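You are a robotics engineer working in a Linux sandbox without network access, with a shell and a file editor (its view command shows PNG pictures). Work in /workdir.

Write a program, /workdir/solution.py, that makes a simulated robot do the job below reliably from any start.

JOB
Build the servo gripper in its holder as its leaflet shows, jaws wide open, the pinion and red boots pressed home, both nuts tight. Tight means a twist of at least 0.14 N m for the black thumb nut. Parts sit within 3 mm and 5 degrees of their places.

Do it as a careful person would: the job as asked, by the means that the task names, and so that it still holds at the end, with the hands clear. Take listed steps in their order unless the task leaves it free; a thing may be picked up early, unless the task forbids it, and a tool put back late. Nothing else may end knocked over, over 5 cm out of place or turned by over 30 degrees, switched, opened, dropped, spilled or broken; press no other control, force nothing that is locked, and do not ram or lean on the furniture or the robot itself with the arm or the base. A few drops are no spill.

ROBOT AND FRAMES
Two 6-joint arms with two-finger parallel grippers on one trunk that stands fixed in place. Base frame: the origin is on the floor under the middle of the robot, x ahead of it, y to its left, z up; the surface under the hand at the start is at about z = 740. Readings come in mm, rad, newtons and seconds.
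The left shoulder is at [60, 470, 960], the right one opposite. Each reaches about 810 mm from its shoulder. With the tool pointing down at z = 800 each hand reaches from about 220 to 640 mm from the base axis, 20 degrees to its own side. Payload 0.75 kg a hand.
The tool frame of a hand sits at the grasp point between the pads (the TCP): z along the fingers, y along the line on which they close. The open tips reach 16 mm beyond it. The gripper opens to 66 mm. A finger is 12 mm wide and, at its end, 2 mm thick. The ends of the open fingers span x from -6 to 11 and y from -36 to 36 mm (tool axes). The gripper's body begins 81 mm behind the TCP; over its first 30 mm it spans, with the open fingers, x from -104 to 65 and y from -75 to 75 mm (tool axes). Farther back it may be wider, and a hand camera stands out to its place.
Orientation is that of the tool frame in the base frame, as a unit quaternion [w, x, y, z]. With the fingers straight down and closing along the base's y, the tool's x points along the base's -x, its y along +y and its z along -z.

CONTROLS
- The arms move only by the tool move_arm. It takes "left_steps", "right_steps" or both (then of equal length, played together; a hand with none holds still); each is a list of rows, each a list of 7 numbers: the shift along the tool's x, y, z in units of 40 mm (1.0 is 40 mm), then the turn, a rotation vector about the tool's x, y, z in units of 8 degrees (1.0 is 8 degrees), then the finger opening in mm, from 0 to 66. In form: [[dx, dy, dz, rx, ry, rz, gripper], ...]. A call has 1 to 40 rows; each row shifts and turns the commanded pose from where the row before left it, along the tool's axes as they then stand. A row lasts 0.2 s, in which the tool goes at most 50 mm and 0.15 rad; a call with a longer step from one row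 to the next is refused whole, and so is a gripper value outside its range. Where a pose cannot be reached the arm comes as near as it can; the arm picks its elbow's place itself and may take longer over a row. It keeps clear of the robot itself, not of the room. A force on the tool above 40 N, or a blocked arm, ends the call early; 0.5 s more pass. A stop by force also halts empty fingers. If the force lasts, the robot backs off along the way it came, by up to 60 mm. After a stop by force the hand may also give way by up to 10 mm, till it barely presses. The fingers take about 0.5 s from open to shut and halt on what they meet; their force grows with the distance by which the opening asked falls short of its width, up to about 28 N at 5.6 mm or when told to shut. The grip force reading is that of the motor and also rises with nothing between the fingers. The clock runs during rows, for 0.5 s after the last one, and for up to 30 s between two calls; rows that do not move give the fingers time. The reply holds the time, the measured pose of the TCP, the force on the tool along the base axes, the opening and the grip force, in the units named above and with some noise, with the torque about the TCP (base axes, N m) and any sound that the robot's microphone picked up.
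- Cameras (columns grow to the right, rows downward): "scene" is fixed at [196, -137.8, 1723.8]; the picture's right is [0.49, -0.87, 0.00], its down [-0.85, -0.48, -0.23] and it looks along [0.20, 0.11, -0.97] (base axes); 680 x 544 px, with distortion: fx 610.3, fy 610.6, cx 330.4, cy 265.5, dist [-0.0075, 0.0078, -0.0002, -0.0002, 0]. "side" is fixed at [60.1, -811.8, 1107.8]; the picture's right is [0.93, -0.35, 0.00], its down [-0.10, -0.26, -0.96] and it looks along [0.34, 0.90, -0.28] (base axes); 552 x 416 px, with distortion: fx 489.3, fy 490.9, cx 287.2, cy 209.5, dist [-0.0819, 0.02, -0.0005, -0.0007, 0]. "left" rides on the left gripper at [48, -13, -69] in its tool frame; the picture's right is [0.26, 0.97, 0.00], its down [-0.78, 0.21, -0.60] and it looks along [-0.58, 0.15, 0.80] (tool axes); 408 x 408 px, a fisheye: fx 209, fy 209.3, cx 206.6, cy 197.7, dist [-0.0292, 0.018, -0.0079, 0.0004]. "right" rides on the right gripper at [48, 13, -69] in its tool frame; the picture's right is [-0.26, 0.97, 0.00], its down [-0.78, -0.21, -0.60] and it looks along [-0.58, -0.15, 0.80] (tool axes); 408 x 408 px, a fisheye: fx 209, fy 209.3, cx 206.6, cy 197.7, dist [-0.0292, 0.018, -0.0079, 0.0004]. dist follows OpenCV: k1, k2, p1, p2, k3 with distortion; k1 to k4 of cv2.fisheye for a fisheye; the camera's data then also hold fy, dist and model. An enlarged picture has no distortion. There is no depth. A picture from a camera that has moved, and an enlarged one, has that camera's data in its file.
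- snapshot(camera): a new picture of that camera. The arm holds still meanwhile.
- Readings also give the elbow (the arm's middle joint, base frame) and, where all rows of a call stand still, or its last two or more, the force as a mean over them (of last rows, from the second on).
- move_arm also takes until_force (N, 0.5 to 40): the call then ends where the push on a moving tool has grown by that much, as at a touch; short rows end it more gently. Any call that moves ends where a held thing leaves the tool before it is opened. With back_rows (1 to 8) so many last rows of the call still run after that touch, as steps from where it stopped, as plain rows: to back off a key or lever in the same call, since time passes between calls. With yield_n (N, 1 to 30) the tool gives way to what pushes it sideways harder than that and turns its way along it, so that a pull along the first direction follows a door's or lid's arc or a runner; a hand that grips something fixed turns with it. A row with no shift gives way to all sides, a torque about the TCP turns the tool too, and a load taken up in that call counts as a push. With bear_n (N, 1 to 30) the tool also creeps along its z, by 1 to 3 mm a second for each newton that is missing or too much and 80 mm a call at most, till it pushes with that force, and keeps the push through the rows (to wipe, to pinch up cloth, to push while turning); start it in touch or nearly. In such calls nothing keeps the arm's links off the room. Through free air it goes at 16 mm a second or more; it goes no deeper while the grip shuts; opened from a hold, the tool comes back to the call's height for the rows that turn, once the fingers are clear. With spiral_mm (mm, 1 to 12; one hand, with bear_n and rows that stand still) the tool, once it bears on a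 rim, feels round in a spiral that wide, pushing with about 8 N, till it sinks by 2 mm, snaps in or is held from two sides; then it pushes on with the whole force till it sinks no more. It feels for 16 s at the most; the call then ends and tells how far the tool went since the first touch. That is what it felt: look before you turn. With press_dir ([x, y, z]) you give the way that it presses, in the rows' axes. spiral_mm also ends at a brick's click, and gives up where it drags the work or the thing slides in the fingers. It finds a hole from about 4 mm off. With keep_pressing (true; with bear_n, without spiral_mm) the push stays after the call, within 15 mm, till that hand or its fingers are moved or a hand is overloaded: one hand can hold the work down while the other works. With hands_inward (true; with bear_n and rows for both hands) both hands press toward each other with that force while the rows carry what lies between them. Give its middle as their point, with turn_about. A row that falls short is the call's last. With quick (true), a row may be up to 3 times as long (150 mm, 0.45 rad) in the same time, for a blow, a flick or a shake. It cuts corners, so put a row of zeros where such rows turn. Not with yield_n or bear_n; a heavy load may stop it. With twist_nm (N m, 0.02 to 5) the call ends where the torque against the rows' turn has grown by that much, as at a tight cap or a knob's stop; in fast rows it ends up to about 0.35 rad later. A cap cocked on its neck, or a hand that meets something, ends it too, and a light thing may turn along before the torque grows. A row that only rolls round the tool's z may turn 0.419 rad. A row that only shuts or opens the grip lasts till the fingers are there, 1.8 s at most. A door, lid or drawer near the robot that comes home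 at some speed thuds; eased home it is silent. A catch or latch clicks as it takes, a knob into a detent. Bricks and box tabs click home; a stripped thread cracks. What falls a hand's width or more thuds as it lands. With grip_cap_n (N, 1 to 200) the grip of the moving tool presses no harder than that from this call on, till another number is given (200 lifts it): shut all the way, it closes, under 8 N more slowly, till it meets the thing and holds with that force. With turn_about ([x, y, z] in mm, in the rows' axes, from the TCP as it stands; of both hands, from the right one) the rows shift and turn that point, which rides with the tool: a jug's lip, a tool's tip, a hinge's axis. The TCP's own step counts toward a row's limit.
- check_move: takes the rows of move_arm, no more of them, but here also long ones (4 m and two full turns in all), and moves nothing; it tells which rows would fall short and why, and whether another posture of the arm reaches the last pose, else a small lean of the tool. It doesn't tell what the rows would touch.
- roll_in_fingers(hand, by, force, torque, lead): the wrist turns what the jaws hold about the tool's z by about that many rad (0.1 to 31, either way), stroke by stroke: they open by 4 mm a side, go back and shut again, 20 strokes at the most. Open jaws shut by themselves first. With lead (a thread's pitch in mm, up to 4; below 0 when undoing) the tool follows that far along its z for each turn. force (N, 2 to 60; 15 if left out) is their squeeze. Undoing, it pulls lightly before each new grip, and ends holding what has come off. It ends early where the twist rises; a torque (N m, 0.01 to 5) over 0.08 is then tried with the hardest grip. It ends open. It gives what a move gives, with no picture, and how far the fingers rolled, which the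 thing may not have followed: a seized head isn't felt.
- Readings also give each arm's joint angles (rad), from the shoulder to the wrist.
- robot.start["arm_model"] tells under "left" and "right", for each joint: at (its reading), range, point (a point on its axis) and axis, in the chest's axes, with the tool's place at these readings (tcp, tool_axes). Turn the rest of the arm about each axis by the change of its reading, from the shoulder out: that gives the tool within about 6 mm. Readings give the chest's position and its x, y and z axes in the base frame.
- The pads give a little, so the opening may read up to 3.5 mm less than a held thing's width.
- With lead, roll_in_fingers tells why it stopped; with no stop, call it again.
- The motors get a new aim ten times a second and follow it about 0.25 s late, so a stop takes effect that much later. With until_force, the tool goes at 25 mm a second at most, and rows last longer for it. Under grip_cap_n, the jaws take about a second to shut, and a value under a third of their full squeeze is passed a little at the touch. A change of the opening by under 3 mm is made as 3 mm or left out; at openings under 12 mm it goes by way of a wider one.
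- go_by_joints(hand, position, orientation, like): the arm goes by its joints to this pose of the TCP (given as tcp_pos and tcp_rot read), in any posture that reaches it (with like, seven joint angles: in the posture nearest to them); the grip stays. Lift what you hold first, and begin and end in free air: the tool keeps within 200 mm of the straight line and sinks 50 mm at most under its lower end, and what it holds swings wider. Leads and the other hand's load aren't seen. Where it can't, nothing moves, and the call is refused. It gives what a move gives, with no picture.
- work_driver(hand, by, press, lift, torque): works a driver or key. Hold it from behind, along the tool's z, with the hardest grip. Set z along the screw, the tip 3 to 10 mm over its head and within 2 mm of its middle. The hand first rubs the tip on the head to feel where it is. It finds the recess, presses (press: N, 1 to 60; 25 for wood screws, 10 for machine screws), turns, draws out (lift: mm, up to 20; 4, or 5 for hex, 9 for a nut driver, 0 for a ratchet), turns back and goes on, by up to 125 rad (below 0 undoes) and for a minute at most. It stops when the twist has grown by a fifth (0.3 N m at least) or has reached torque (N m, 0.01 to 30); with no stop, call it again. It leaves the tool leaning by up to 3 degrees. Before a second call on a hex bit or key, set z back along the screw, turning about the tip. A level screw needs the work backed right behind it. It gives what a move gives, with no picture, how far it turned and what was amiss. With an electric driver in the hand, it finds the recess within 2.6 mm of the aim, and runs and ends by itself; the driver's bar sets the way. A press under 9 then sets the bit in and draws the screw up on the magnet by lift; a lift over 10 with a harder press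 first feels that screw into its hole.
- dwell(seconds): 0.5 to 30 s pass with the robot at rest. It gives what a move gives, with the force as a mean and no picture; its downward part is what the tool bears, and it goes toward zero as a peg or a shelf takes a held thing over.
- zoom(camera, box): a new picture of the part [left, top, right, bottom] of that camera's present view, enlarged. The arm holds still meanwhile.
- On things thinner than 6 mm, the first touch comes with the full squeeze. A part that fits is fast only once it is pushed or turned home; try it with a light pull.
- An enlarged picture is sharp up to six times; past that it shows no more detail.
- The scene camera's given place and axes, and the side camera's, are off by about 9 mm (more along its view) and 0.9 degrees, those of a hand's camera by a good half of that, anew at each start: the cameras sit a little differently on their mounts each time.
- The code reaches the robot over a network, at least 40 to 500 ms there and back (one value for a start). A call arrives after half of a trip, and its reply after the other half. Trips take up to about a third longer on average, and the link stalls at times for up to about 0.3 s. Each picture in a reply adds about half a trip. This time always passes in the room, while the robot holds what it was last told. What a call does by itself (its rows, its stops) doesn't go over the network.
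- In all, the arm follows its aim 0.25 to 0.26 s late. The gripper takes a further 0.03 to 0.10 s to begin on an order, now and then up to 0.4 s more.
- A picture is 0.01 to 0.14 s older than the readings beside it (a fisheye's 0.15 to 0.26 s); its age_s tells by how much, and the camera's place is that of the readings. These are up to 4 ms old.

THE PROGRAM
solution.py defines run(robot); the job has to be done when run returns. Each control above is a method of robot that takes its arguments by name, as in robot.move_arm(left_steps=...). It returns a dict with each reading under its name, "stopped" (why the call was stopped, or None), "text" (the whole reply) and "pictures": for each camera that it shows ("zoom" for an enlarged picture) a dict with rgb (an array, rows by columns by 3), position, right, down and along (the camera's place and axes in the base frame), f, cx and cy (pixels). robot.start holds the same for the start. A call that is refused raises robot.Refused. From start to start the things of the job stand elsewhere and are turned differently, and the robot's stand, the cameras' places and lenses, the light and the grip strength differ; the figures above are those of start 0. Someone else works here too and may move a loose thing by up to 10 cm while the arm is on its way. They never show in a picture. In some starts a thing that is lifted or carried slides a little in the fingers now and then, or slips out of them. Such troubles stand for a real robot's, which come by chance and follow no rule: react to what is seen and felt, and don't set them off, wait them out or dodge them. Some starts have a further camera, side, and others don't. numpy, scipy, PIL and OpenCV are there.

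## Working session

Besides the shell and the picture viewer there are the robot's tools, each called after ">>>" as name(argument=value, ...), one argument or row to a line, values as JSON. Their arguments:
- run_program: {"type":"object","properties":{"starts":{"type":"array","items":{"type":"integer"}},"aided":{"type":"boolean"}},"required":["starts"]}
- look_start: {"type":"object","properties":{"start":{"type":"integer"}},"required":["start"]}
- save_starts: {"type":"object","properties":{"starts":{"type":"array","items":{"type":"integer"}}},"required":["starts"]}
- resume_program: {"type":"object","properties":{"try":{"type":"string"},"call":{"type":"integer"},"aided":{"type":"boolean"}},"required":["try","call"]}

Start 0 reads:
time: 0.0
left_tcp_pos: [285.2, 42.7, 1061.3]
left_tcp_rot: [-0.004, 0.003, 1.0, 0.007]
left_wrist_force: [-0.6, 0.3, -0.1]
left_torque: [-0.01, 0.04, 0.0]
left_opening: 66.0
left_grasp_force: 0.1
left_joint angles: [1.086, 0.489, 0.0, 0.867, 0.002, 1.801, 1.08]
left_elbow: [150.0, 298.8, 1197.0]
right_tcp_pos: [356.4, -216.0, 1016.2]
right_tcp_rot: [-0.006, -0.002, 1.0, -0.004]
right_wrist_force: [-0.2, -0.2, 0.4]
right_torque: [-0.03, 0.0, 0.01]
right_opening: 66.0
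right_grasp_force: 0.1
right_joint angles: [0.707, 0.122, 0.0, 1.564, 0.002, 1.471, 0.703]
right_elbow: [132.9, -408.0, 1251.1]
chest position: [0.1, 0.0, 959.9]
chest axes: [[1.0, 0.0, 0.0], [0.0, 1.0, 0.0], [0.0, 0.0, 1.0]]
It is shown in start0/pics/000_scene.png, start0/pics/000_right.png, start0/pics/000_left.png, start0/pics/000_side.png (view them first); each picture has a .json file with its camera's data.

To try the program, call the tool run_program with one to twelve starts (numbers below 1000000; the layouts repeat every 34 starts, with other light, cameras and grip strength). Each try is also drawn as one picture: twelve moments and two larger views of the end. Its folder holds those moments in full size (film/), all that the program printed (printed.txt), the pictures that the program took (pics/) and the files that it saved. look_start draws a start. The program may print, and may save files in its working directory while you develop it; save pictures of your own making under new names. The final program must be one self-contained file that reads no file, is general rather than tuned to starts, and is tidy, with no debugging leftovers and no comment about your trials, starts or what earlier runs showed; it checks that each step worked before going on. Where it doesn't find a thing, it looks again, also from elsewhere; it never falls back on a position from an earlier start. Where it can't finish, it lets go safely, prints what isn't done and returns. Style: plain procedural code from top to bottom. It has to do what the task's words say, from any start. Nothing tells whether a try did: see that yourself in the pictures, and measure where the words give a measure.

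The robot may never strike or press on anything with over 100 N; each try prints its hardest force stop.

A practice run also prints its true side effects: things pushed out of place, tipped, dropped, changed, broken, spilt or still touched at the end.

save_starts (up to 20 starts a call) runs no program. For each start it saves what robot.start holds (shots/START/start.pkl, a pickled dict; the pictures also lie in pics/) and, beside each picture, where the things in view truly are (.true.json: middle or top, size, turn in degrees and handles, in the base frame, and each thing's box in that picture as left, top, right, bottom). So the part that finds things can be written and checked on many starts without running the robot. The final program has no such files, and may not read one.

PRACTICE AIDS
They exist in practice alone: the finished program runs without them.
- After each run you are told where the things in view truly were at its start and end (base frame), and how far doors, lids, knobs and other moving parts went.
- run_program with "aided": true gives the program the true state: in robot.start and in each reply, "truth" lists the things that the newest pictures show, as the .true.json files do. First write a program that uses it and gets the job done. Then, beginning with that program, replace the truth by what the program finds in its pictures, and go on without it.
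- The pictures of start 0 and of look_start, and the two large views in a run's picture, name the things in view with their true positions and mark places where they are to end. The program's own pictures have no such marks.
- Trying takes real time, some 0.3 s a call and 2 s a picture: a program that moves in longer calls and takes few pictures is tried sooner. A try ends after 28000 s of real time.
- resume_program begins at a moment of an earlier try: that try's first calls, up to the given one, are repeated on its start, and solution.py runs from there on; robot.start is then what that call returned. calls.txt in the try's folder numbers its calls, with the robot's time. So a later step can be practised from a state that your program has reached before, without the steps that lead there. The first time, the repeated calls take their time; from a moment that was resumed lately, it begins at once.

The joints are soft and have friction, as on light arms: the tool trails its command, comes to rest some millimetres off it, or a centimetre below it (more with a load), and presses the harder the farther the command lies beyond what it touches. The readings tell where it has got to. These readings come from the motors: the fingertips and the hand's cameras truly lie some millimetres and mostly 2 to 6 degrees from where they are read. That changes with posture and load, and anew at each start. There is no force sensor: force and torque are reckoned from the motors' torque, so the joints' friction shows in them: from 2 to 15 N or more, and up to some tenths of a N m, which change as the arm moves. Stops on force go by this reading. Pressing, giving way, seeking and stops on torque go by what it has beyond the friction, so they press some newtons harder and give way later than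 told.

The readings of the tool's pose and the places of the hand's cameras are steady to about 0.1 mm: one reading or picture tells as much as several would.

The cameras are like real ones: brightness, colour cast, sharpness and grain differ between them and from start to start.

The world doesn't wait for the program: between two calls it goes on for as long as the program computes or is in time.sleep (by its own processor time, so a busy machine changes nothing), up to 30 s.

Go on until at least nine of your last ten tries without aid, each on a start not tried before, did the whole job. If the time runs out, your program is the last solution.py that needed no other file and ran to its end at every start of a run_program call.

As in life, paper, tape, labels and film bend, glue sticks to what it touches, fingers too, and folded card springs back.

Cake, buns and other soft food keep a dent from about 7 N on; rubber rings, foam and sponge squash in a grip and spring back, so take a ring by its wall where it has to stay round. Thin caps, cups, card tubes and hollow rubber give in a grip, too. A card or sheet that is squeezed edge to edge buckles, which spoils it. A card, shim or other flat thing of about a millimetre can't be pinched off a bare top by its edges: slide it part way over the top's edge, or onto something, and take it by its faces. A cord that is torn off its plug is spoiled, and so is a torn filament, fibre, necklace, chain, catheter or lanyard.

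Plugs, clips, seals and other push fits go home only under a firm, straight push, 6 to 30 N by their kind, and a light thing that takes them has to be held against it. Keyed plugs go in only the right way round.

```bash
cd /workdir; ls -laR . | head -50; cat start0/pics/*.json; nproc; free -g; python3 -c "import cv2, scipy, numpy; print(cv2.__version__, scipy.__version__, numpy.__version__)"; pip list 2>/dev/null
```

```text
.:
total 16
drwxr-xr-x  4 agent agent 4096 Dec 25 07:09 .
drwxr-xr-x 22 root  root  4096 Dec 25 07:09 ..
drwxr-xr-x  2 agent agent 4096 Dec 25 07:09 pics
drwxr-xr-x  3 agent agent 4096 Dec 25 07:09 start0

./pics:
total 8
drwxr-xr-x 2 agent agent 4096 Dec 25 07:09 .
drwxr-xr-x 4 agent agent 4096 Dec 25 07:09 ..

./start0:
total 12
drwxr-xr-x 3 agent agent 4096 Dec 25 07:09 .
drwxr-xr-x 4 agent agent 4096 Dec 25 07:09 ..
drwxr-xr-x 2 agent agent 4096 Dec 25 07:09 pics

./start0/pics:
total 1360
drwxr-xr-x 2 agent agent   4096 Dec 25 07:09 .
drwxr-xr-x 3 agent agent   4096 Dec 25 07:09 ..
-rw-r--r-- 1 agent agent    267 Jan  1  1970 000_left.json
-rw-r--r-- 1 agent agent 258109 Jan  1  1970 000_left.png
-rw-r--r-- 1 agent agent    274 Jan  1  1970 000_right.json
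-rw-r--r-- 1 agent agent 229358 Jan  1  1970 000_right.png
-rw-r--r-- 1 agent agent    276 Jan  1  1970 000_scene.json
-rw-r--r-- 1 agent agent 508092 Jan  1  1970 000_scene.png
-rw-r--r-- 1 agent agent    273 Jan  1  1970 000_side.json
-rw-r--r-- 1 agent agent 361385 Jan  1  1970 000_side.png
{"position": [238.6, 29.0, 1131.3], "right": [-0.2505, 0.968, 0.0156], "down": [0.7825, 0.1929, 0.592], "along": [0.57, 0.1605, -0.8058], "f": 209.0, "cx": 206.6, "cy": 197.7, "fy": 209.3, "dist": [-0.0292, 0.018, -0.0079, 0.0004], "model": "fisheye", "age_s": 0.214}{"position": [308.7, -202.8, 1086.3], "right": [0.2535, 0.9672, -0.0117], "down": [0.7845, -0.1985, 0.5875], "along": [0.566, -0.1581, -0.8092], "f": 209.0, "cx": 206.6, "cy": 197.7, "fy": 209.3, "dist": [-0.0292, 0.018, -0.0079, 0.0004], "model": "fisheye", "age_s": 0.254}{"position": [196.0, -137.8, 1723.8], "right": [0.4906, -0.8714, 0.0], "down": [-0.8473, -0.477, -0.2338], "along": [0.2037, 0.1147, -0.9723], "f": 610.3, "cx": 330.4, "cy": 265.5, "fy": 610.6, "dist": [-0.0075, 0.0078, -0.0002, -0.0002, 0], "model": "radial", "age_s": 0.053}{"position": [60.1, -811.8, 1107.8], "right": [0.9349, -0.3549, 0.0], "down": [-0.0999, -0.2632, -0.9596], "along": [0.3405, 0.8971, -0.2815], "f": 489.3, "cx": 287.2, "cy": 209.5, "fy": 490.9, "dist": [-0.0819, 0.02, -0.0005, -0.0007, 0], "model": "radial", "age_s": 0.08}2
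               total        used        free      shared  buff/cache   available
Mem:               3           0           3           0           0           3
Swap:              0           0           0
4.12.0 1.16.1 2.3.5
```

View /workdir/start0/pics/000_scene.png

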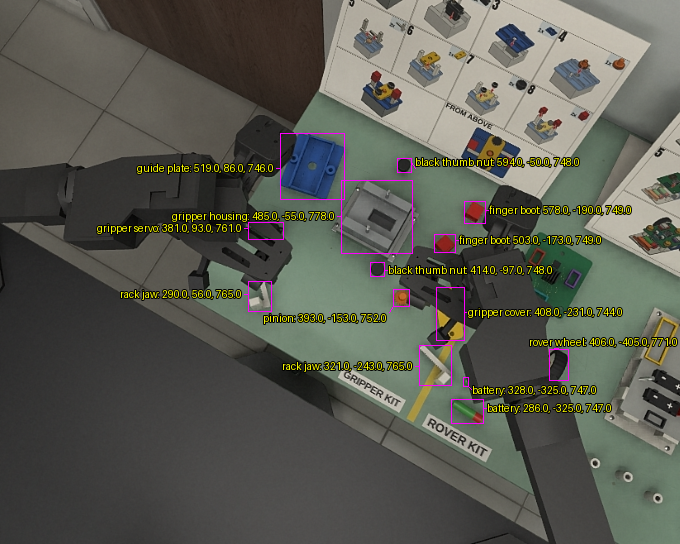

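View /workdir/start0/pics/000_right.png

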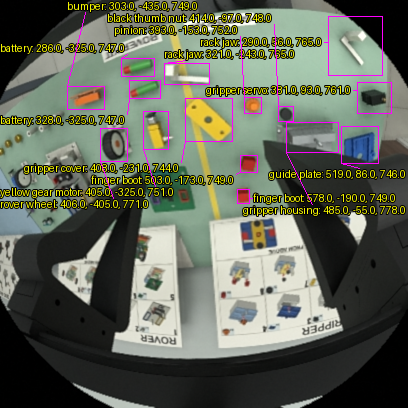

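View /workdir/start0/pics/000_left.png

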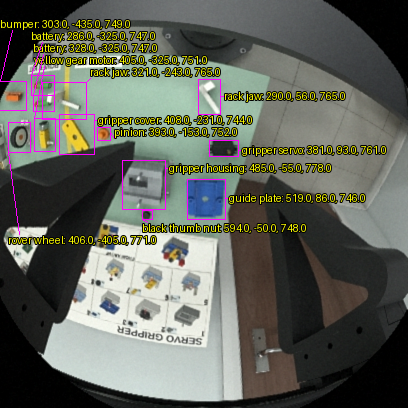

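View /workdir/start0/pics/000_side.png

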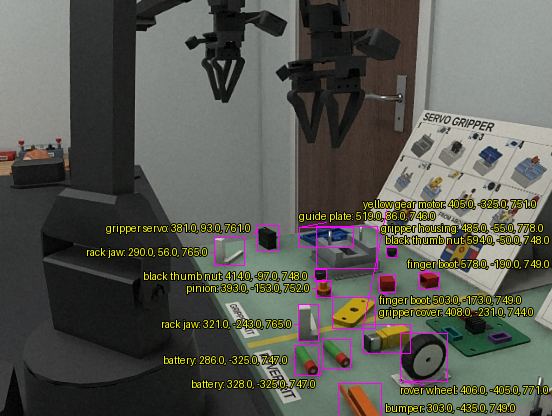

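>>> save_starts(
  starts=[0,1,2,3,4,5,6,7,8,9,10,11,12,13,14,15,16,17,18,19],
)

```text
shots/0: start.pkl, pics/000_scene.true.json, pics/000_right.true.json, pics/000_left.true.json, pics/000_side.true.json
shots/1: start.pkl, pics/000_scene.true.json, pics/000_right.true.json, pics/000_left.true.json, pics/000_side.true.json
shots/2: start.pkl, pics/000_scene.true.json, pics/000_right.true.json, pics/000_left.true.json, pics/000_side.true.json
shots/3: start.pkl, pics/000_scene.true.json, pics/000_right.true.json, pics/000_left.true.json, pics/000_side.true.json
shots/4: start.pkl, pics/000_scene.true.json, pics/000_right.true.json, pics/000_left.true.json, pics/000_side.true.json
shots/5: start.pkl, pics/000_scene.true.json, pics/000_right.true.json, pics/000_left.true.json, pics/000_side.true.json
shots/6: start.pkl, pics/000_scene.true.json, pics/000_right.true.json, pics/000_left.true.json, pics/000_side.true.json
shots/7: start.pkl, pics/000_scene.true.json, pics/000_right.true.json, pics/000_left.true.json, pics/000_side.true.json
shots/8: start.pkl, pics/000_scene.true.json, pics/000_right.true.json, pics/000_left.true.json, pics/000_side.true.json
shots/9: start.pkl, pics/000_scene.true.json, pics/000_right.true.json, pics/000_left.true.json, pics/000_side.true.json
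shots/10: start.pkl, pics/000_scene.true.json, pics/000_right.true.json, pics/000_left.true.json, pics/000_side.true.json
shots/11: start.pkl, pics/000_scene.true.json, pics/000_right.true.json, pics/000_left.true.json, pics/000_side.true.json
shots/12: start.pkl, pics/000_scene.true.json, pics/000_right.true.json, pics/000_left.true.json, pics/000_side.true.json
shots/13: start.pkl, pics/000_scene.true.json, pics/000_right.true.json, pics/000_left.true.json, pics/000_side.true.json
shots/14: start.pkl, pics/000_scene.true.json, pics/000_right.true.json, pics/000_left.true.json, pics/000_side.true.json
shots/15: start.pkl, pics/000_scene.true.json, pics/000_right.true.json, pics/000_left.true.json, pics/000_side.true.json
shots/16: start.pkl, pics/000_scene.true.json, pics/000_right.true.json, pics/000_left.true.json, pics/000_side.true.json
shots/17: start.pkl, pics/000_scene.true.json, pics/000_right.true.json, pics/000_left.true.json, pics/000_side.true.json
shots/18: start.pkl, pics/000_scene.true.json, pics/000_right.true.json, pics/000_left.true.json, pics/000_side.true.json
shots/19: start.pkl, pics/000_scene.true.json, pics/000_right.true.json, pics/000_left.true.json, pics/000_side.true.json
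```

```bash
cd /workdir; ls shots/0 shots/0/pics; cat shots/0/pics/*scene.true.json; python3 -c "
import pickle
d=pickle.load(open('shots/0/start.pkl','rb'))
for k,v in d.items():
    if k=='pictures':
        for c,p in v.items(): print(c,{a:(b if a!='rgb' else b.shape) for a,b in p.items()})
    else: print(k,':',v)
"
```

```text
shots/0:
pics
start.pkl

shots/0/pics:
000_left.json
000_left.png
000_left.true.json
000_right.json
000_right.png
000_right.true.json
000_scene.json
000_scene.png
000_scene.true.json
000_side.json
000_side.png
000_side.true.json
{"time_s": 0.0, "things": [{"name": "gripper servo", "centre": [381.0, 93.0, 761.0], "size": [54.0, 20.0, 42.0], "yaw": -78.0, "tilt": 0, "foot_top_z": [740.0, 782.0], "box": [248, 222, 283, 239]}, {"name": "guide plate", "centre": [519.0, 86.0, 746.0], "size": [100.0, 84.0, 12.0], "yaw": 10.0, "tilt": 0, "foot_top_z": [740.0, 752.0], "box": [280, 133, 344, 199]}, {"name": "gripper cover", "centre": [408.0, -231.0, 744.0], "size": [36.0, 84.0, 8.0], "yaw": 125.0, "tilt": 0, "foot_top_z": [740.0, 748.0], "box": [436, 287, 464, 340]}, {"name": "rack jaw", "centre": [321.0, -243.0, 765.0], "size": [62.0, 28.0, 50.0], "yaw": -106.0, "tilt": 0, "foot_top_z": [740.0, 790.0], "box": [419, 345, 451, 385]}, {"name": "rack jaw", "centre": [290.0, 56.0, 765.0], "size": [62.0, 28.0, 50.0], "yaw": -135.0, "tilt": 0, "foot_top_z": [740.0, 790.0], "box": [248, 281, 271, 311]}, {"name": "pinion", "centre": [393.0, -153.0, 752.0], "size": [23.0, 23.0, 25.0], "yaw": -139.0, "tilt": 0, "foot_top_z": [740.0, 765.0], "box": [393, 289, 409, 306]}, {"name": "finger boot", "centre": [578.0, -190.0, 749.0], "size": [19.0, 23.0, 24.0], "yaw": 178.0, "tilt": 90, "foot_top_z": [740.0, 759.0], "box": [464, 201, 485, 223]}, {"name": "black thumb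 nut", "centre": [414.0, -97.0, 748.0], "size": [22.0, 22.0, 16.0], "yaw": -86.0, "tilt": 0, "foot_top_z": [740.0, 756.0], "box": [370, 262, 384, 276]}, {"name": "finger boot", "centre": [503.0, -173.0, 749.0], "size": [19.0, 23.0, 24.0], "yaw": 71.0, "tilt": 90, "foot_top_z": [740.0, 759.0], "box": [434, 234, 455, 252]}, {"name": "black thumb nut", "centre": [594.0, -50.0, 748.0], "size": [22.0, 22.0, 16.0], "yaw": -105.0, "tilt": 0, "foot_top_z": [740.0, 756.0], "box": [397, 158, 411, 172]}, {"name": "yellow gear motor", "centre": [405.0, -325.0, 751.0], "size": [19.0, 64.0, 22.0], "yaw": -90.0, "tilt": 0, "foot_top_z": [740.0, 762.0]}, {"name": "battery", "centre": [328.0, -325.0, 747.0], "size": [50.0, 14.0, 14.0], "yaw": -86.0, "tilt": 15, "foot_top_z": [738.0, 756.0], "box": [463, 377, 468, 386]}, {"name": "battery", "centre": [286.0, -325.0, 747.0], "size": [50.0, 14.0, 14.0], "yaw": -93.0, "tilt": 15, "foot_top_z": [738.0, 756.0], "box": [451, 399, 483, 423]}, {"name": "rover wheel", "centre": [406.0, -405.0, 771.0], "size": [56.0, 56.0, 18.0], "yaw": 0.0, "tilt": 90, "foot_top_z": [742.0, 800.0], "box": [549, 349, 568, 380]}, {"name": "gripper housing", "centre": [485.0, -55.0, 778.0], "size": [84.0, 84.0, 69.0], "yaw": -90.0, "tilt": 0, "foot_top_z": [744.0, 813.0], "box": [341, 180, 412, 253]}, {"name": "bumper", "centre": [303.0, -435.0, 749.0], "size": [76.0, 21.0, 18.0], "yaw": -96.0, "tilt": 0, "foot_top_z": [740.0, 758.0]}]}stopped : None
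text : time: 0.0
left_tcp_pos: [285.2, 42.7, 1061.3]
left_tcp_rot: [-0.004, 0.003, 1.0, 0.007]
left_wrist_force: [-0.6, 0.3, -0.1]
left_torque: [-0.01, 0.04, 0.0]
left_opening: 66.0
left_grasp_force: 0.1
left_joint angles: [1.086, 0.489, 0.0, 0.867, 0.002, 1.801, 1.08]
left_elbow: [150.0, 298.8, 1197.0]
right_tcp_pos: [356.4, -216.0, 1016.2]
right_tcp_rot: [-0.006, -0.002, 1.0, -0.004]
right_wrist_force: [-0.2, -0.2, 0.4]
right_torque: [-0.03, 0.0, 0.01]
right_opening: 66.0
right_grasp_force: 0.1
right_joint angles: [0.707, 0.122, 0.0, 1.564, 0.002, 1.471, 0.703]
right_elbow: [132.9, -408.0, 1251.1]
chest position: [0.1, 0.0, 959.9]
chest axes: [[1.0, 0.0, 0.0], [0.0, 1.0, 0.0], [0.0, 0.0, 1.0]]
time : 0.0
left_tcp_pos : [285.2, 42.7, 1061.3]
left_tcp_rot : [-0.004, 0.003, 1.0, 0.007]
left_wrist_force : [-0.6, 0.3, -0.1]
left_torque : [-0.01, 0.04, 0.0]
left_opening : 66.0
left_grasp_force : 0.1
left_joint angles : [1.086, 0.489, 0.0, 0.867, 0.002, 1.801, 1.08]
left_elbow : [150.0, 298.8, 1197.0]
right_tcp_pos : [356.4, -216.0, 1016.2]
right_tcp_rot : [-0.006, -0.002, 1.0, -0.004]
right_wrist_force : [-0.2, -0.2, 0.4]
right_torque : [-0.03, 0.0, 0.01]
right_opening : 66.0
right_grasp_force : 0.1
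right_joint angles : [0.707, 0.122, 0.0, 1.564, 0.002, 1.471, 0.703]
right_elbow : [132.9, -408.0, 1251.1]
chest position : [0.1, 0.0, 959.9]
chest axes : [[1.0, 0.0, 0.0], [0.0, 1.0, 0.0], [0.0, 0.0, 1.0]]
scene {'position': array([ 196. , -137.8, 1723.8]), 'right': array([ 0.4906, -0.8714,  0.    ]), 'down': array([-0.8473, -0.477 , -0.2338]), 'along': array([ 0.2037,  0.1147, -0.9723]), 'f': 610.3, 'cx': 330.4, 'cy': 265.5, 'fy': 610.6, 'dist': array([-0.0075,  0.0078, -0.0002, -0.0002,  0.    ]), 'model': 'radial', 'age_s': 0.053, 'rgb': (544, 680, 3)}
right {'position': array([ 308.7, -202.8, 1086.3]), 'right': array([ 0.2535,  0.9672, -0.0117]), 'down': array([ 0.7845, -0.1985,  0.5875]), 'along': array([ 0.566 , -0.1581, -0.8092]), 'f': 209.0, 'cx': 206.6, 'cy': 197.7, 'fy': 209.3, 'dist': array([-0.0292,  0.018 , -0.0079,  0.0004]), 'model': 'fisheye', 'age_s': 0.254, 'rgb': (408, 408, 3)}
left {'position': array([ 238.6,   29. , 1131.3]), 'right': array([-0.2505,  0.968 ,  0.0156]), 'down': array([0.7825, 0.1929, 0.592 ]), 'along': array([ 0.57  ,  0.1605, -0.8058]), 'f': 209.0, 'cx': 206.6, 'cy': 197.7, 'fy': 209.3, 'dist': array([-0.0292,  0.018 , -0.0079,  0.0004]), 'model': 'fisheye', 'age_s': 0.214, 'rgb': (408, 408, 3)}
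side {'position': array([  60.1, -811.8, 1107.8]), 'right': array([ 0.9349, -0.3549,  0.    ]), 'down': array([-0.0999, -0.2632, -0.9596]), 'along': array([ 0.3405,  0.8971, -0.2815]), 'f': 489.3, 'cx': 287.2, 'cy': 209.5, 'fy': 490.9, 'dist': array([-0.0819,  0.02  , -0.0005, -0.0007,  0.    ]), 'model': 'radial', 'age_s': 0.08, 'rgb': (416, 552, 3)}
arm_model : {'left': {'at': [1.08525, 0.48799, 0.0, 0.86795, 0.00175, 1.80188, 1.07984], 'range': [[-3.05433, 3.05433], [-1.81514, 1.22173], [0.0, 0.0], [0.03491, 3.10669], [-3.05433, 3.05433], [-1.8326, 2.19911], [-3.05433, 3.05433]], 'point': [[60.0, 470.0, -48.1], [60.0, 470.0, 0.0], [60.0, 470.0, 0.0], [150.2, 299.1, 237.1], [241.4, 126.3, 279.7], [287.0, 39.8, 301.0], [286.0, 41.3, 196.3]], 'axis': [[0.0, 0.0, -1.0], [0.8844, 0.4666, 0.0], [0.0, 0.0, 0.0], [0.8844, 0.4666, 0.0], [-0.4559, 0.8641, -0.2132], [0.8846, 0.4663, -0.0017], [0.0091, -0.0136, 0.9999]], 'slides': [False, False, False, False, False, False, False], 'tcp': [285.2, 42.5, 101.3], 'tool_axes': [[-1.0, 0.0049, 0.0083], [0.005, 0.9999, 0.0135], [-0.0083, 0.0136, -0.9999]]}, 'right': {'at': [0.70756, 0.12165, 0.0, 1.56451, 0.00192, 1.47131, 0.70337], 'range': [[-3.05433, 3.05433], [-1.81514, 1.22173], [0.0, 0.0], [0.03491, 3.10669], [-3.05433, 3.05433], [-1.8326, 2.19911], [-3.05433, 3.05433]], 'point': [[60.0, -470.0, -48.0], [60.0, -470.0, 0.0], [60.0, -470.0, 0.0], [132.6, -407.9, 290.6], [283.6, -278.8, 267.5], [359.1, -214.2, 256.0], [357.7, -215.1, 151.3]], 'axis': [[0.0, 0.0, 1.0], [-0.65, 0.76, 0.0], [0.0, 0.0, 0.0], [-0.65, 0.76, 0.0], [0.7549, 0.6457, -0.1152], [-0.6498, 0.7601, 0.0019], [-0.0134, -0.0089, -0.9999]], 'slides': [False, False, False, False, False, False, False], 'tcp': [356.5, -216.0, 56.3], 'tool_axes': [[-0.9999, -0.0031, 0.0126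], [-0.0032, 1.0, -0.0089], [-0.0126, -0.0089, -0.9999]]}}
```

```bash
cd /workdir; cat > lib0.py <<'EOF'
import numpy as np, cv2, pickle, time
from scipy.spatial.transform import Rotation as Rot

def quat_R(q):
    return Rot.from_quat([q[1], q[2], q[3], q[0]]).as_matrix()
def R_quat(R):
    x, y, z, w = Rot.from_matrix(R).as_quat()
    return [w, x, y, z]
def Rz(d): return Rot.from_euler('z', d, degrees=True).as_matrix()
def Ry(d): return Rot.from_euler('y', d, degrees=True).as_matrix()
def Rx(d): return Rot.from_euler('x', d, degrees=True).as_matrix()
DOWN = np.diag([-1., 1., -1.])
def rows_between(p0, R0, p1, R1, grip, step=40., turn=8., n=None):
    rv = Rot.from_matrix(R0.T @ R1).as_rotvec()
    if n is None:
        n = max(1, int(np.ceil(max(np.linalg.norm(p1 - p0) / step, np.degrees(np.linalg.norm(rv)) / turn))))
    rows = []
    R = R0
    for i in range(n):
        d = R.T @ (p1 - p0) / n / 40
        rows.append([*map(float, d), *map(float, np.degrees(rv) / n / 8), float(grip)])
        R = R @ Rot.from_rotvec(rv / n).as_matrix()
    return rows
EOF
cat > solution.py <<'EOF'
exec(open('/workdir/lib0.py').read())
EOF
cat lib0.py > solution.py; cat >> solution.py <<'EOF'

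def run(robot):
    s = robot.start
    print([a for a in dir(robot) if not a.startswith('_')])
    cmd = {h: [np.array(s[h + '_tcp_pos']), quat_R(s[h + '_tcp_rot'])] for h in ('left', 'right')}
    def go(h, p, R, g=66):
        rows = rows_between(*cmd[h], np.array(p, float), R, g)
        t=time.time()
        r = robot.move_arm(**{h + '_steps': rows})
        cmd[h] = [np.array(p, float), R]
        print(h, p, time.time()-t, r['text'], list(r['pictures']))
        return r
    go('left', [300, 330, 1050], DOWN)
    go('right', [300, -480, 1050], DOWN)
    r = robot.snapshot(camera='scene')
    print(r.keys(), r['text'])
    for box in ([320, 0, 660, 220], [330,0,450,130], [400,0,520,120],[470,0,590,120],[520,40,640,160],[440,100,560,200],[330,160,440,270],[260,120,370,220],[220,200,320,320],[380,260,490,390],[380,140,500,270]):
        r = robot.zoom(camera='scene', box=box)
        print(r['text'], {k: (v if k != 'rgb' else v.shape) for k, v in r['pictures']['zoom'].items()})
    for box in ([400, 90, 552, 290], [410,110,490,190],[470,110,552,190],[390,170,470,250],[450,170,530,260],[290,210,400,290],[200,210,300,280],[270,260,390,350]):
        r = robot.zoom(camera='side', box=box)
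EOF
```

```text
(no output)
```

>>> run_program(
  starts=[0],
  aided=true,
)

```text
start 0: the program ran to its end; ended at 14 s after 22 calls; force stops 0; side effects: none; picture: runs/002_start0/film.png
truly, at the start (base frame, mm): gripper servo middle [381.0, 93.0, 761.0], turned -78.0 degrees; guide plate middle [519.0, 86.0, 746.0], turned 10.0 degrees; gripper cover middle [408.0, -231.0, 744.0], turned 125.0 degrees; rack jaw middle [321.0, -243.0, 765.0], turned -106.0 degrees; rack jaw middle [290.0, 56.0, 765.0], turned -135.0 degrees; pinion middle [393.0, -153.0, 752.0], turned -139.0 degrees; finger boot middle [578.0, -190.0, 749.0], turned 178.0 degrees; black thumb nut middle [414.0, -97.0, 748.0], turned -86.0 degrees; finger boot middle [503.0, -173.0, 749.0], turned 71.0 degrees; black thumb nut middle [594.0, -50.0, 748.0], turned -105.0 degrees; yellow gear motor middle [405.0, -325.0, 751.0], turned -90.0 degrees; battery middle [328.0, -325.0, 747.0], turned -86.0 degrees; battery middle [286.0, -325.0, 747.0], turned -93.0 degrees; rover wheel middle [406.0, -405.0, 771.0], turned 0.0 degrees; gripper housing middle [485.0, -55.0, 778.0], turned -90.0 degrees; bumper middle [303.0, -435.0, 749.0], turned -96.0 degrees
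truly, at the end (base frame, mm): gripper servo middle [381.0, 93.0, 761.0], turned -78.0 degrees; guide plate middle [519.0, 86.0, 746.0], turned 10.0 degrees; gripper cover middle [408.0, -231.0, 744.0], turned 125.0 degrees; rack jaw middle [321.0, -243.0, 765.0], turned -106.0 degrees; rack jaw middle [290.0, 56.0, 765.0], turned -135.0 degrees; pinion middle [393.0, -153.0, 752.0], turned -139.0 degrees; finger boot middle [578.0, -190.0, 749.0], turned 178.0 degrees; black thumb nut middle [414.0, -97.0, 748.0], turned -86.0 degrees; finger boot middle [503.0, -173.0, 749.0], turned 71.0 degrees; black thumb nut middle [594.0, -50.0, 748.0], turned -105.0 degrees; spacer sleeve middle [310.0, -520.0, 754.0], turned 90.0 degrees; bumper middle [303.0, -435.0, 749.0], turned -96.0 degrees; rover wheel middle [406.0, -405.0, 771.0], turned 0.0 degrees; spacer sleeve middle [316.0, -570.0, 754.0], turned 90.0 degrees; spacer sleeve middle [310.0, -620.0, 754.0], turned 90.0 degrees; battery middle [286.0, -325.0, 747.0], turned -93.0 degrees
2768.0, 'cx': -248.8, 'cy': 1204.9, 'age_s': 0.102, 'rgb': (545, 680, 3)}
4.54 times; it has an f, cx and cy of its own {'position': array([ 196. , -137.8, 1723.8]), 'right': array([ 0.4906, -0.8714,  0.    ]), 'down': array([-0.8473, -0.477 , -0.2338]), 'along': array([ 0.2037,  0.1147, -0.9723]), 'f': 2768.0, 'cx': -566.8, 'cy': 1205.3, 'age_s': 0.05, 'rgb': (545, 680, 3)}
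4.54 times; it has an f, cx and cy of its own {'position': array([ 196. , -137.8, 1723.8]), 'right': array([ 0.4906, -0.8714,  0.    ]), 'down': array([-0.8473, -0.477 , -0.2338]), 'along': array([ 0.2037,  0.1147, -0.9723]), 'f': 2768.0, 'cx': -794.0, 'cy': 1023.7, 'age_s': 0.074, 'rgb': (545, 680, 3)}
5.44 times; it has an f, cx and cy of its own {'position': array([ 196. , -137.8, 1723.8]), 'right': array([ 0.4906, -0.8714,  0.    ]), 'down': array([-0.8473, -0.477 , -0.2338]), 'along': array([ 0.2037,  0.1147, -0.9723]), 'f': 3321.2, 'cx': -584.0, 'cy': 901.4, 'age_s': 0.088, 'rgb': (545, 680, 3)}
4.96 times; it has an f, cx and cy of its own {'position': array([ 196. , -137.8, 1723.8]), 'right': array([ 0.4906, -0.8714,  0.    ]), 'down': array([-0.8473, -0.477 , -0.2338]), 'along': array([ 0.2037,  0.1147, -0.9723]), 'f': 3026.2, 'cx': 69.1, 'cy': 523.1, 'age_s': 0.036, 'rgb': (545, 680, 3)}
5.46 times; it has an f, cx and cy of its own {'position': array([ 196. , -137.8, 1723.8]), 'right': array([ 0.4906, -0.8714,  0.    ]), 'down': array([-0.8473, -0.477 , -0.2338]), 'along': array([ 0.2037,  0.1147, -0.9723]), 'f': 3329.4, 'cx': 423.9, 'cy': 793.4, 'age_s': 0.061, 'rgb': (545, 680, 3)}
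4.54 times; it has an f, cx and cy of its own {'position': array([ 196. , -137.8, 1723.8]), 'right': array([ 0.4906, -0.8714,  0.    ]), 'down': array([-0.8473, -0.477 , -0.2338]), 'along': array([ 0.2037,  0.1147, -0.9723]), 'f': 2773.7, 'cx': 614.6, 'cy': 297.4, 'age_s': 0.065, 'rgb': (545, 680, 3)}
4.19 times; it has an f, cx and cy of its own {'position': array([ 196. , -137.8, 1723.8]), 'right': array([ 0.4906, -0.8714,  0.    ]), 'down': array([-0.8473, -0.477 , -0.2338]), 'along': array([ 0.2037,  0.1147, -0.9723]), 'f': 2560.1, 'cx': -99.4, 'cy': 22.8, 'age_s': 0.08, 'rgb': (545, 680, 3)}
4.19 times; it has an f, cx and cy of its own {'position': array([ 196. , -137.8, 1723.8]), 'right': array([ 0.4906, -0.8714,  0.    ]), 'down': array([-0.8473, -0.477 , -0.2338]), 'along': array([ 0.2037,  0.1147, -0.9723]), 'f': 2558.5, 'cx': -120.1, 'cy': 526.1, 'age_s': 0.094, 'rgb': (545, 680, 3)}
```

```bash
cd /workdir; ls runs/002_start0 runs/002_start0/*/; head -c 5000 runs/002_start0/printed.txt; cat runs/002_start0/calls.txt
```

```text
runs/002_start0:
calls.txt
film
film.png
pics
printed.txt
solution.py

runs/002_start0/film/:
00_0s.png
01_0s.png
02_5s.png
03_5s.png
04_5s.png
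05_5s.png
06_10s.png
07_10s.png
08_10s.png
09_10s.png
10_14s.png
11_14s.png

runs/002_start0/pics/:
000_left.json
000_left.png
000_right.json
000_right.png
000_scene.json
000_scene.png
000_side.json
000_side.png
003_scene.json
003_scene.png
004_zoom.json
004_zoom.png
005_zoom.json
005_zoom.png
006_zoom.json
006_zoom.png
007_zoom.json
007_zoom.png
008_zoom.json
008_zoom.png
009_zoom.json
009_zoom.png
010_zoom.json
010_zoom.png
011_zoom.json
011_zoom.png
012_zoom.json
012_zoom.png
013_zoom.json
013_zoom.png
014_zoom.json
014_zoom.png
016_zoom.json
016_zoom.png
017_zoom.json
017_zoom.png
018_zoom.json
018_zoom.png
019_zoom.json
019_zoom.png
020_zoom.json
020_zoom.png
021_zoom.json
021_zoom.png
022_zoom.json
022_zoom.png
023_zoom.json
023_zoom.png
['Refused', 'start']
left [300, 330, 1050] 1.0675206184387207 time: 2.3
left_tcp_pos: [301.1, 329.5, 1049.5]
left_tcp_rot: [-0.002, -0.002, 1.0, -0.003]
left_wrist_force: [6.9, -3.9, 3.2]
left_torque: [0.21, 0.18, 0.01]
left_opening: 66.0
left_grasp_force: 0.0
left_joint angles: [0.524, -0.262, 0.0, 1.887, 0.005, 1.518, 0.525]
left_elbow: [42.0, 480.0, 1264.9]
right_tcp_pos: [356.4, -216.1, 1016.2]
right_tcp_rot: [-0.006, -0.002, 1.0, -0.004]
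right_wrist_force: [0.2, -0.3, -0.1]
right_torque: [0.17, -0.06, 0.0]
right_opening: 66.0
right_grasp_force: 0.0
right_joint angles: [0.709, 0.122, 0.0, 1.564, 0.002, 1.471, 0.703]
right_elbow: [132.9, -408.0, 1251.1]
left joints allow a turn about the tool's z of: [3.491, -2.443]
chest position: [0.1, 0.0, 959.9]
chest axes: [[1.0, 0.0, 0.0], [0.0, 1.0, 0.0], [0.0, 0.0, 1.0]] []
right [300, -480, 1050] 1.1987216472625732 time: 4.7
left_tcp_pos: [300.6, 329.7, 1049.1]
left_tcp_rot: [-0.003, -0.001, 1.0, -0.003]
left_wrist_force: [5.9, -3.8, 3.6]
left_torque: [0.19, 0.13, 0.02]
left_opening: 66.0
left_grasp_force: 0.0
left_joint angles: [0.524, -0.264, 0.0, 1.888, 0.007, 1.518, 0.524]
left_elbow: [42.0, 480.0, 1264.9]
right_tcp_pos: [301.3, -479.0, 1048.0]
right_tcp_rot: [-0.001, -0.001, 1.0, 0.004]
right_wrist_force: [7.7, -0.3, 3.8]
right_torque: [-0.07, -0.06, 0.0]
right_opening: 66.0
right_grasp_force: 0.1
right_joint angles: [-0.044, -0.386, 0.0, 1.998, 0.009, 1.531, -0.047]
right_elbow: [2.0, -466.9, 1259.8]
right joints allow a turn about the tool's z of: [2.967, -2.967]
chest position: [0.1, 0.0, 959.9]
chest axes: [[1.0, 0.0, 0.0], [0.0, 1.0, 0.0], [0.0, 0.0, 1.0]] []
dict_keys(['stopped', 'text', 'taken', 'truth', 'pictures']) taken
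2.00 times; it has an f, cx and cy of its own {'position': array([ 196. , -137.8, 1723.8]), 'right': array([ 0.4906, -0.8714,  0.    ]), 'down': array([-0.8473, -0.477 , -0.2338]), 'along': array([ 0.2037,  0.1147, -0.9723]), 'f': 1218.0, 'cx': 20.7, 'cy': 561.3, 'age_s': 0.063, 'rgb': (545, 680, 3)}
4.19 times; it has an f, cx and cy of its own {'position': array([ 196. , -137.8, 1723.8]), 'right': array([ 0.4906, -0.8714,  0.    ]), 'down': array([-0.8473, -0.477 , -0.2338]), 'along': array([ 0.2037,  0.1147, -0.9723]), 'f': 2555.2, 'cx': 90.0, 'cy': 1112.3, 'age_s': 0.077, 'rgb': (545, 680, 3)}
4.54 times; it has an f, cx and cy of its own {'position': array([ 196. , -137.8, 1723.8]), 'right': array([ 0.4906, -0.8714,  0.    ]), 'down': array([-0.8473, -0.477 , -0.2338]), 'along': array([ 0.2037,  0.1147, -0.9723]), 'f': 2768.0, 'cx': -248.8, 'cy': 1204.9, 'age_s': 0.102, 'rgb': (545, 680, 3)}
4.54 times; it has an f, cx and cy of its own {'position': array([ 196. , -137.8, 1723.8]), 'right': array([ 0.4906, -0.8714,  0.    ]), 'down': array([-0.8473, -0.477 , -0.2338]), 'along': array([ 0.2037,  0.1147, -0.9723]), 'f': 2768.0, 'cx': -566.8, 'cy': 1205.3, 'age_s': 0.05, 'rgb': (545, 680, 3)}
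4.54 times; it has an f, cx and cy of its own {'position': array([ 196. , -137.8, 1723.8]), 'right': array([ 0.4906, -0.8714,  0.    ]), 'down': array([-0.8473, -0.477 , -0.2338]), 'along': array([ 0.2037,  0.1147, -0.9723]), 'f': 2768.0, 'cx': -794.0, 'cy': 1023.7, 'age_s': 0.074, 'rgb': (545, 680, 3)}
5.44 times; it has an f, cx and cy of its own {'position': array([ 196. , -137.8, 1723.8]), 'right': array([ 0.4906, -0.8714,  0.    ]), 'down': array([-0.8473, -0.477 , -0.2338]), 'along': array([ 0.2037,  0.1147, -0.9723]), 'f': 3321.2, 'cx': -584.0, 'cy': 901.4, 'age_s': 0.088, 'rgb': (545, 680, 3)}
4.96 times; it has an f, cx and cy of its own {'position': array([ 196. , -137.8, 1723.8]), 'right': array([ 0.4906, -0.8714,  0.    ]), 'down': array([-0.8473, -0.477 , -0.2338]), 'along': array([ 0.2037,  0.1147, -0.9723]), 'f': 3026.2, 'cx': 69.1, 'cy': 523.1, 'age_s': 0.036, 'rgb': (545, 680, 3)}
5.46 times; it has an f, cx and cy of its own {'position': array([ 196. , -137.8, 1723.8]), 'right': array([ 0.4906, -0.8714,  0.    ]), 'down': array([-0.8473, -0.477 , -0.2338]), 'along': array([ 0.2037,  0.1147, -0.9723]), 'f': 3329.4, 'cx': 423.9, 'cy': 793.4, 'age_s': 0.061, 'rgb': (545, 680, 3)}
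4.54 times; it has an f, cx and cy of its own {'position': array([ 196. , -137.8, 1723.8]), 'right': array([ 0.4906, -0.8714,  0.    ]), 'down': array([-0.8473, -0.477 , -0.2338]), 'along': array([ 0.2037,  0.1147, -0.9723]), 'f': 2773.7, 'cx': 614.6, 'cy': 297.4, 'age_s': 0.065, 'rgb': (545, 680, 3)}
4.19 times; it has an f, cx and cy of its own {'position': array([ 196. , -137.8, 1723.8]), 'right': array([ 0.4906, -0.8714,  0.    ]), 'down': array([-0.8473, -0.477 , -0.2338]), 'along': array([ 0.2037,  0.1147, -0.9723]), 'f': 2560.1, 'cx': -99.4, 'cy': 22.8, 'age_s': 0.08, 'rgb': (545, 680, 3)}
4.19 times; it has an f, cx and cy of its own {'position': array([ 196. , -137.8, 1723.8]), 'right': array([ 0.4906, -0.8714,  0.    ]), 'down': array([-0.8473, -0.477 , -0.2338]), 'along': array([ 0.2037,  0.1147, -0.9723]), 'f': 2558.5, 'cx': -120.1, 'cy': 1 2.3 s move_arm
2 4.7 s move_arm
3 5.0 s snapshot
4 5.5 s zoom
5 6.0 s zoom
6 6.5 s zoom
7 7.0 s zoom
8 7.5 s zoom
9 8.0 s zoom
10 8.4 s zoom
11 8.9 s zoom
12 9.4 s zoom
13 9.9 s zoom
14 10.3 s zoom
15 10.8 s zoom
16 11.3 s zoom
17 11.8 s zoom
18 12.3 s zoom
19 12.7 s zoom
20 13.2 s zoom
21 13.7 s zoom
22 14.2 s zoom
```

View /workdir/runs/002_start0/film.png

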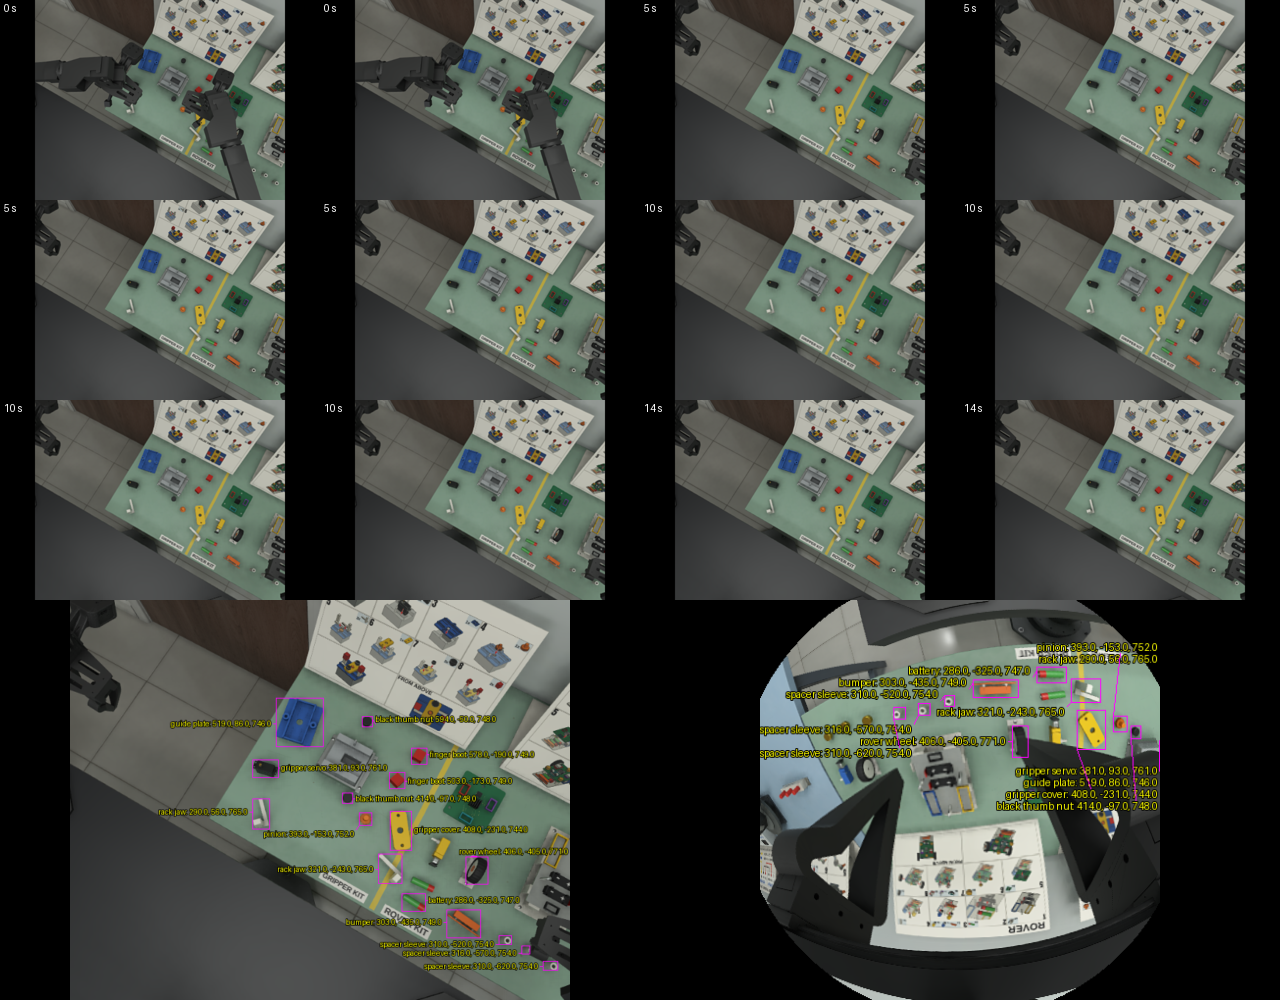

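View /workdir/runs/002_start0/pics/004_zoom.png

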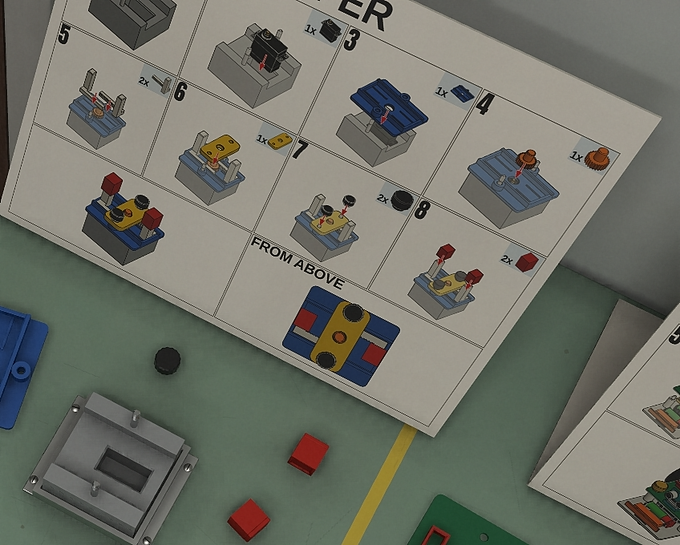

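```bash
cd /workdir; mkdir -p v; cat > mont.py <<'EOF'
import sys, cv2, numpy as np
def mont(ims, cols, out, w=None):
    ims=[cv2.imread(i) if isinstance(i,str) else i for i in ims]
    if w: ims=[cv2.resize(i,(w,int(round(i.shape[0]*w/i.shape[1]))),interpolation=cv2.INTER_AREA if w<i.shape[1] else cv2.INTER_CUBIC) for i in ims]
    H=max(i.shape[0] for i in ims); W=max(i.shape[1] for i in ims)
    rows=(len(ims)+cols-1)//cols
    o=np.zeros((rows*H,cols*W,3),np.uint8)
    for k,i in enumerate(ims):
        o[k//cols*H:k//cols*H+i.shape[0],k%cols*W:k%cols*W+i.shape[1]]=i
    cv2.imwrite(out,o)
if __name__=='__main__':
    mont(sys.argv[4:],int(sys.argv[2]),sys.argv[1],int(sys.argv[3]))
EOF
P=runs/002_start0/pics; python3 mont.py v/a.png 2 0 $P/005_zoom.png $P/006_zoom.png $P/007_zoom.png $P/008_zoom.png; python3 mont.py v/b.png 2 0 $P/009_zoom.png $P/010_zoom.png $P/011_zoom.png $P/012_zoom.png;python3 mont.py v/c.png 2 0 $P/013_zoom.png $P/014_zoom.png $P/021_zoom.png $P/023_zoom.png; python3 mont.py v/d.png 2 0 $P/017_zoom.png $P/018_zoom.png $P/019_zoom.png $P/020_zoom.png
```

```text
(no output)
```

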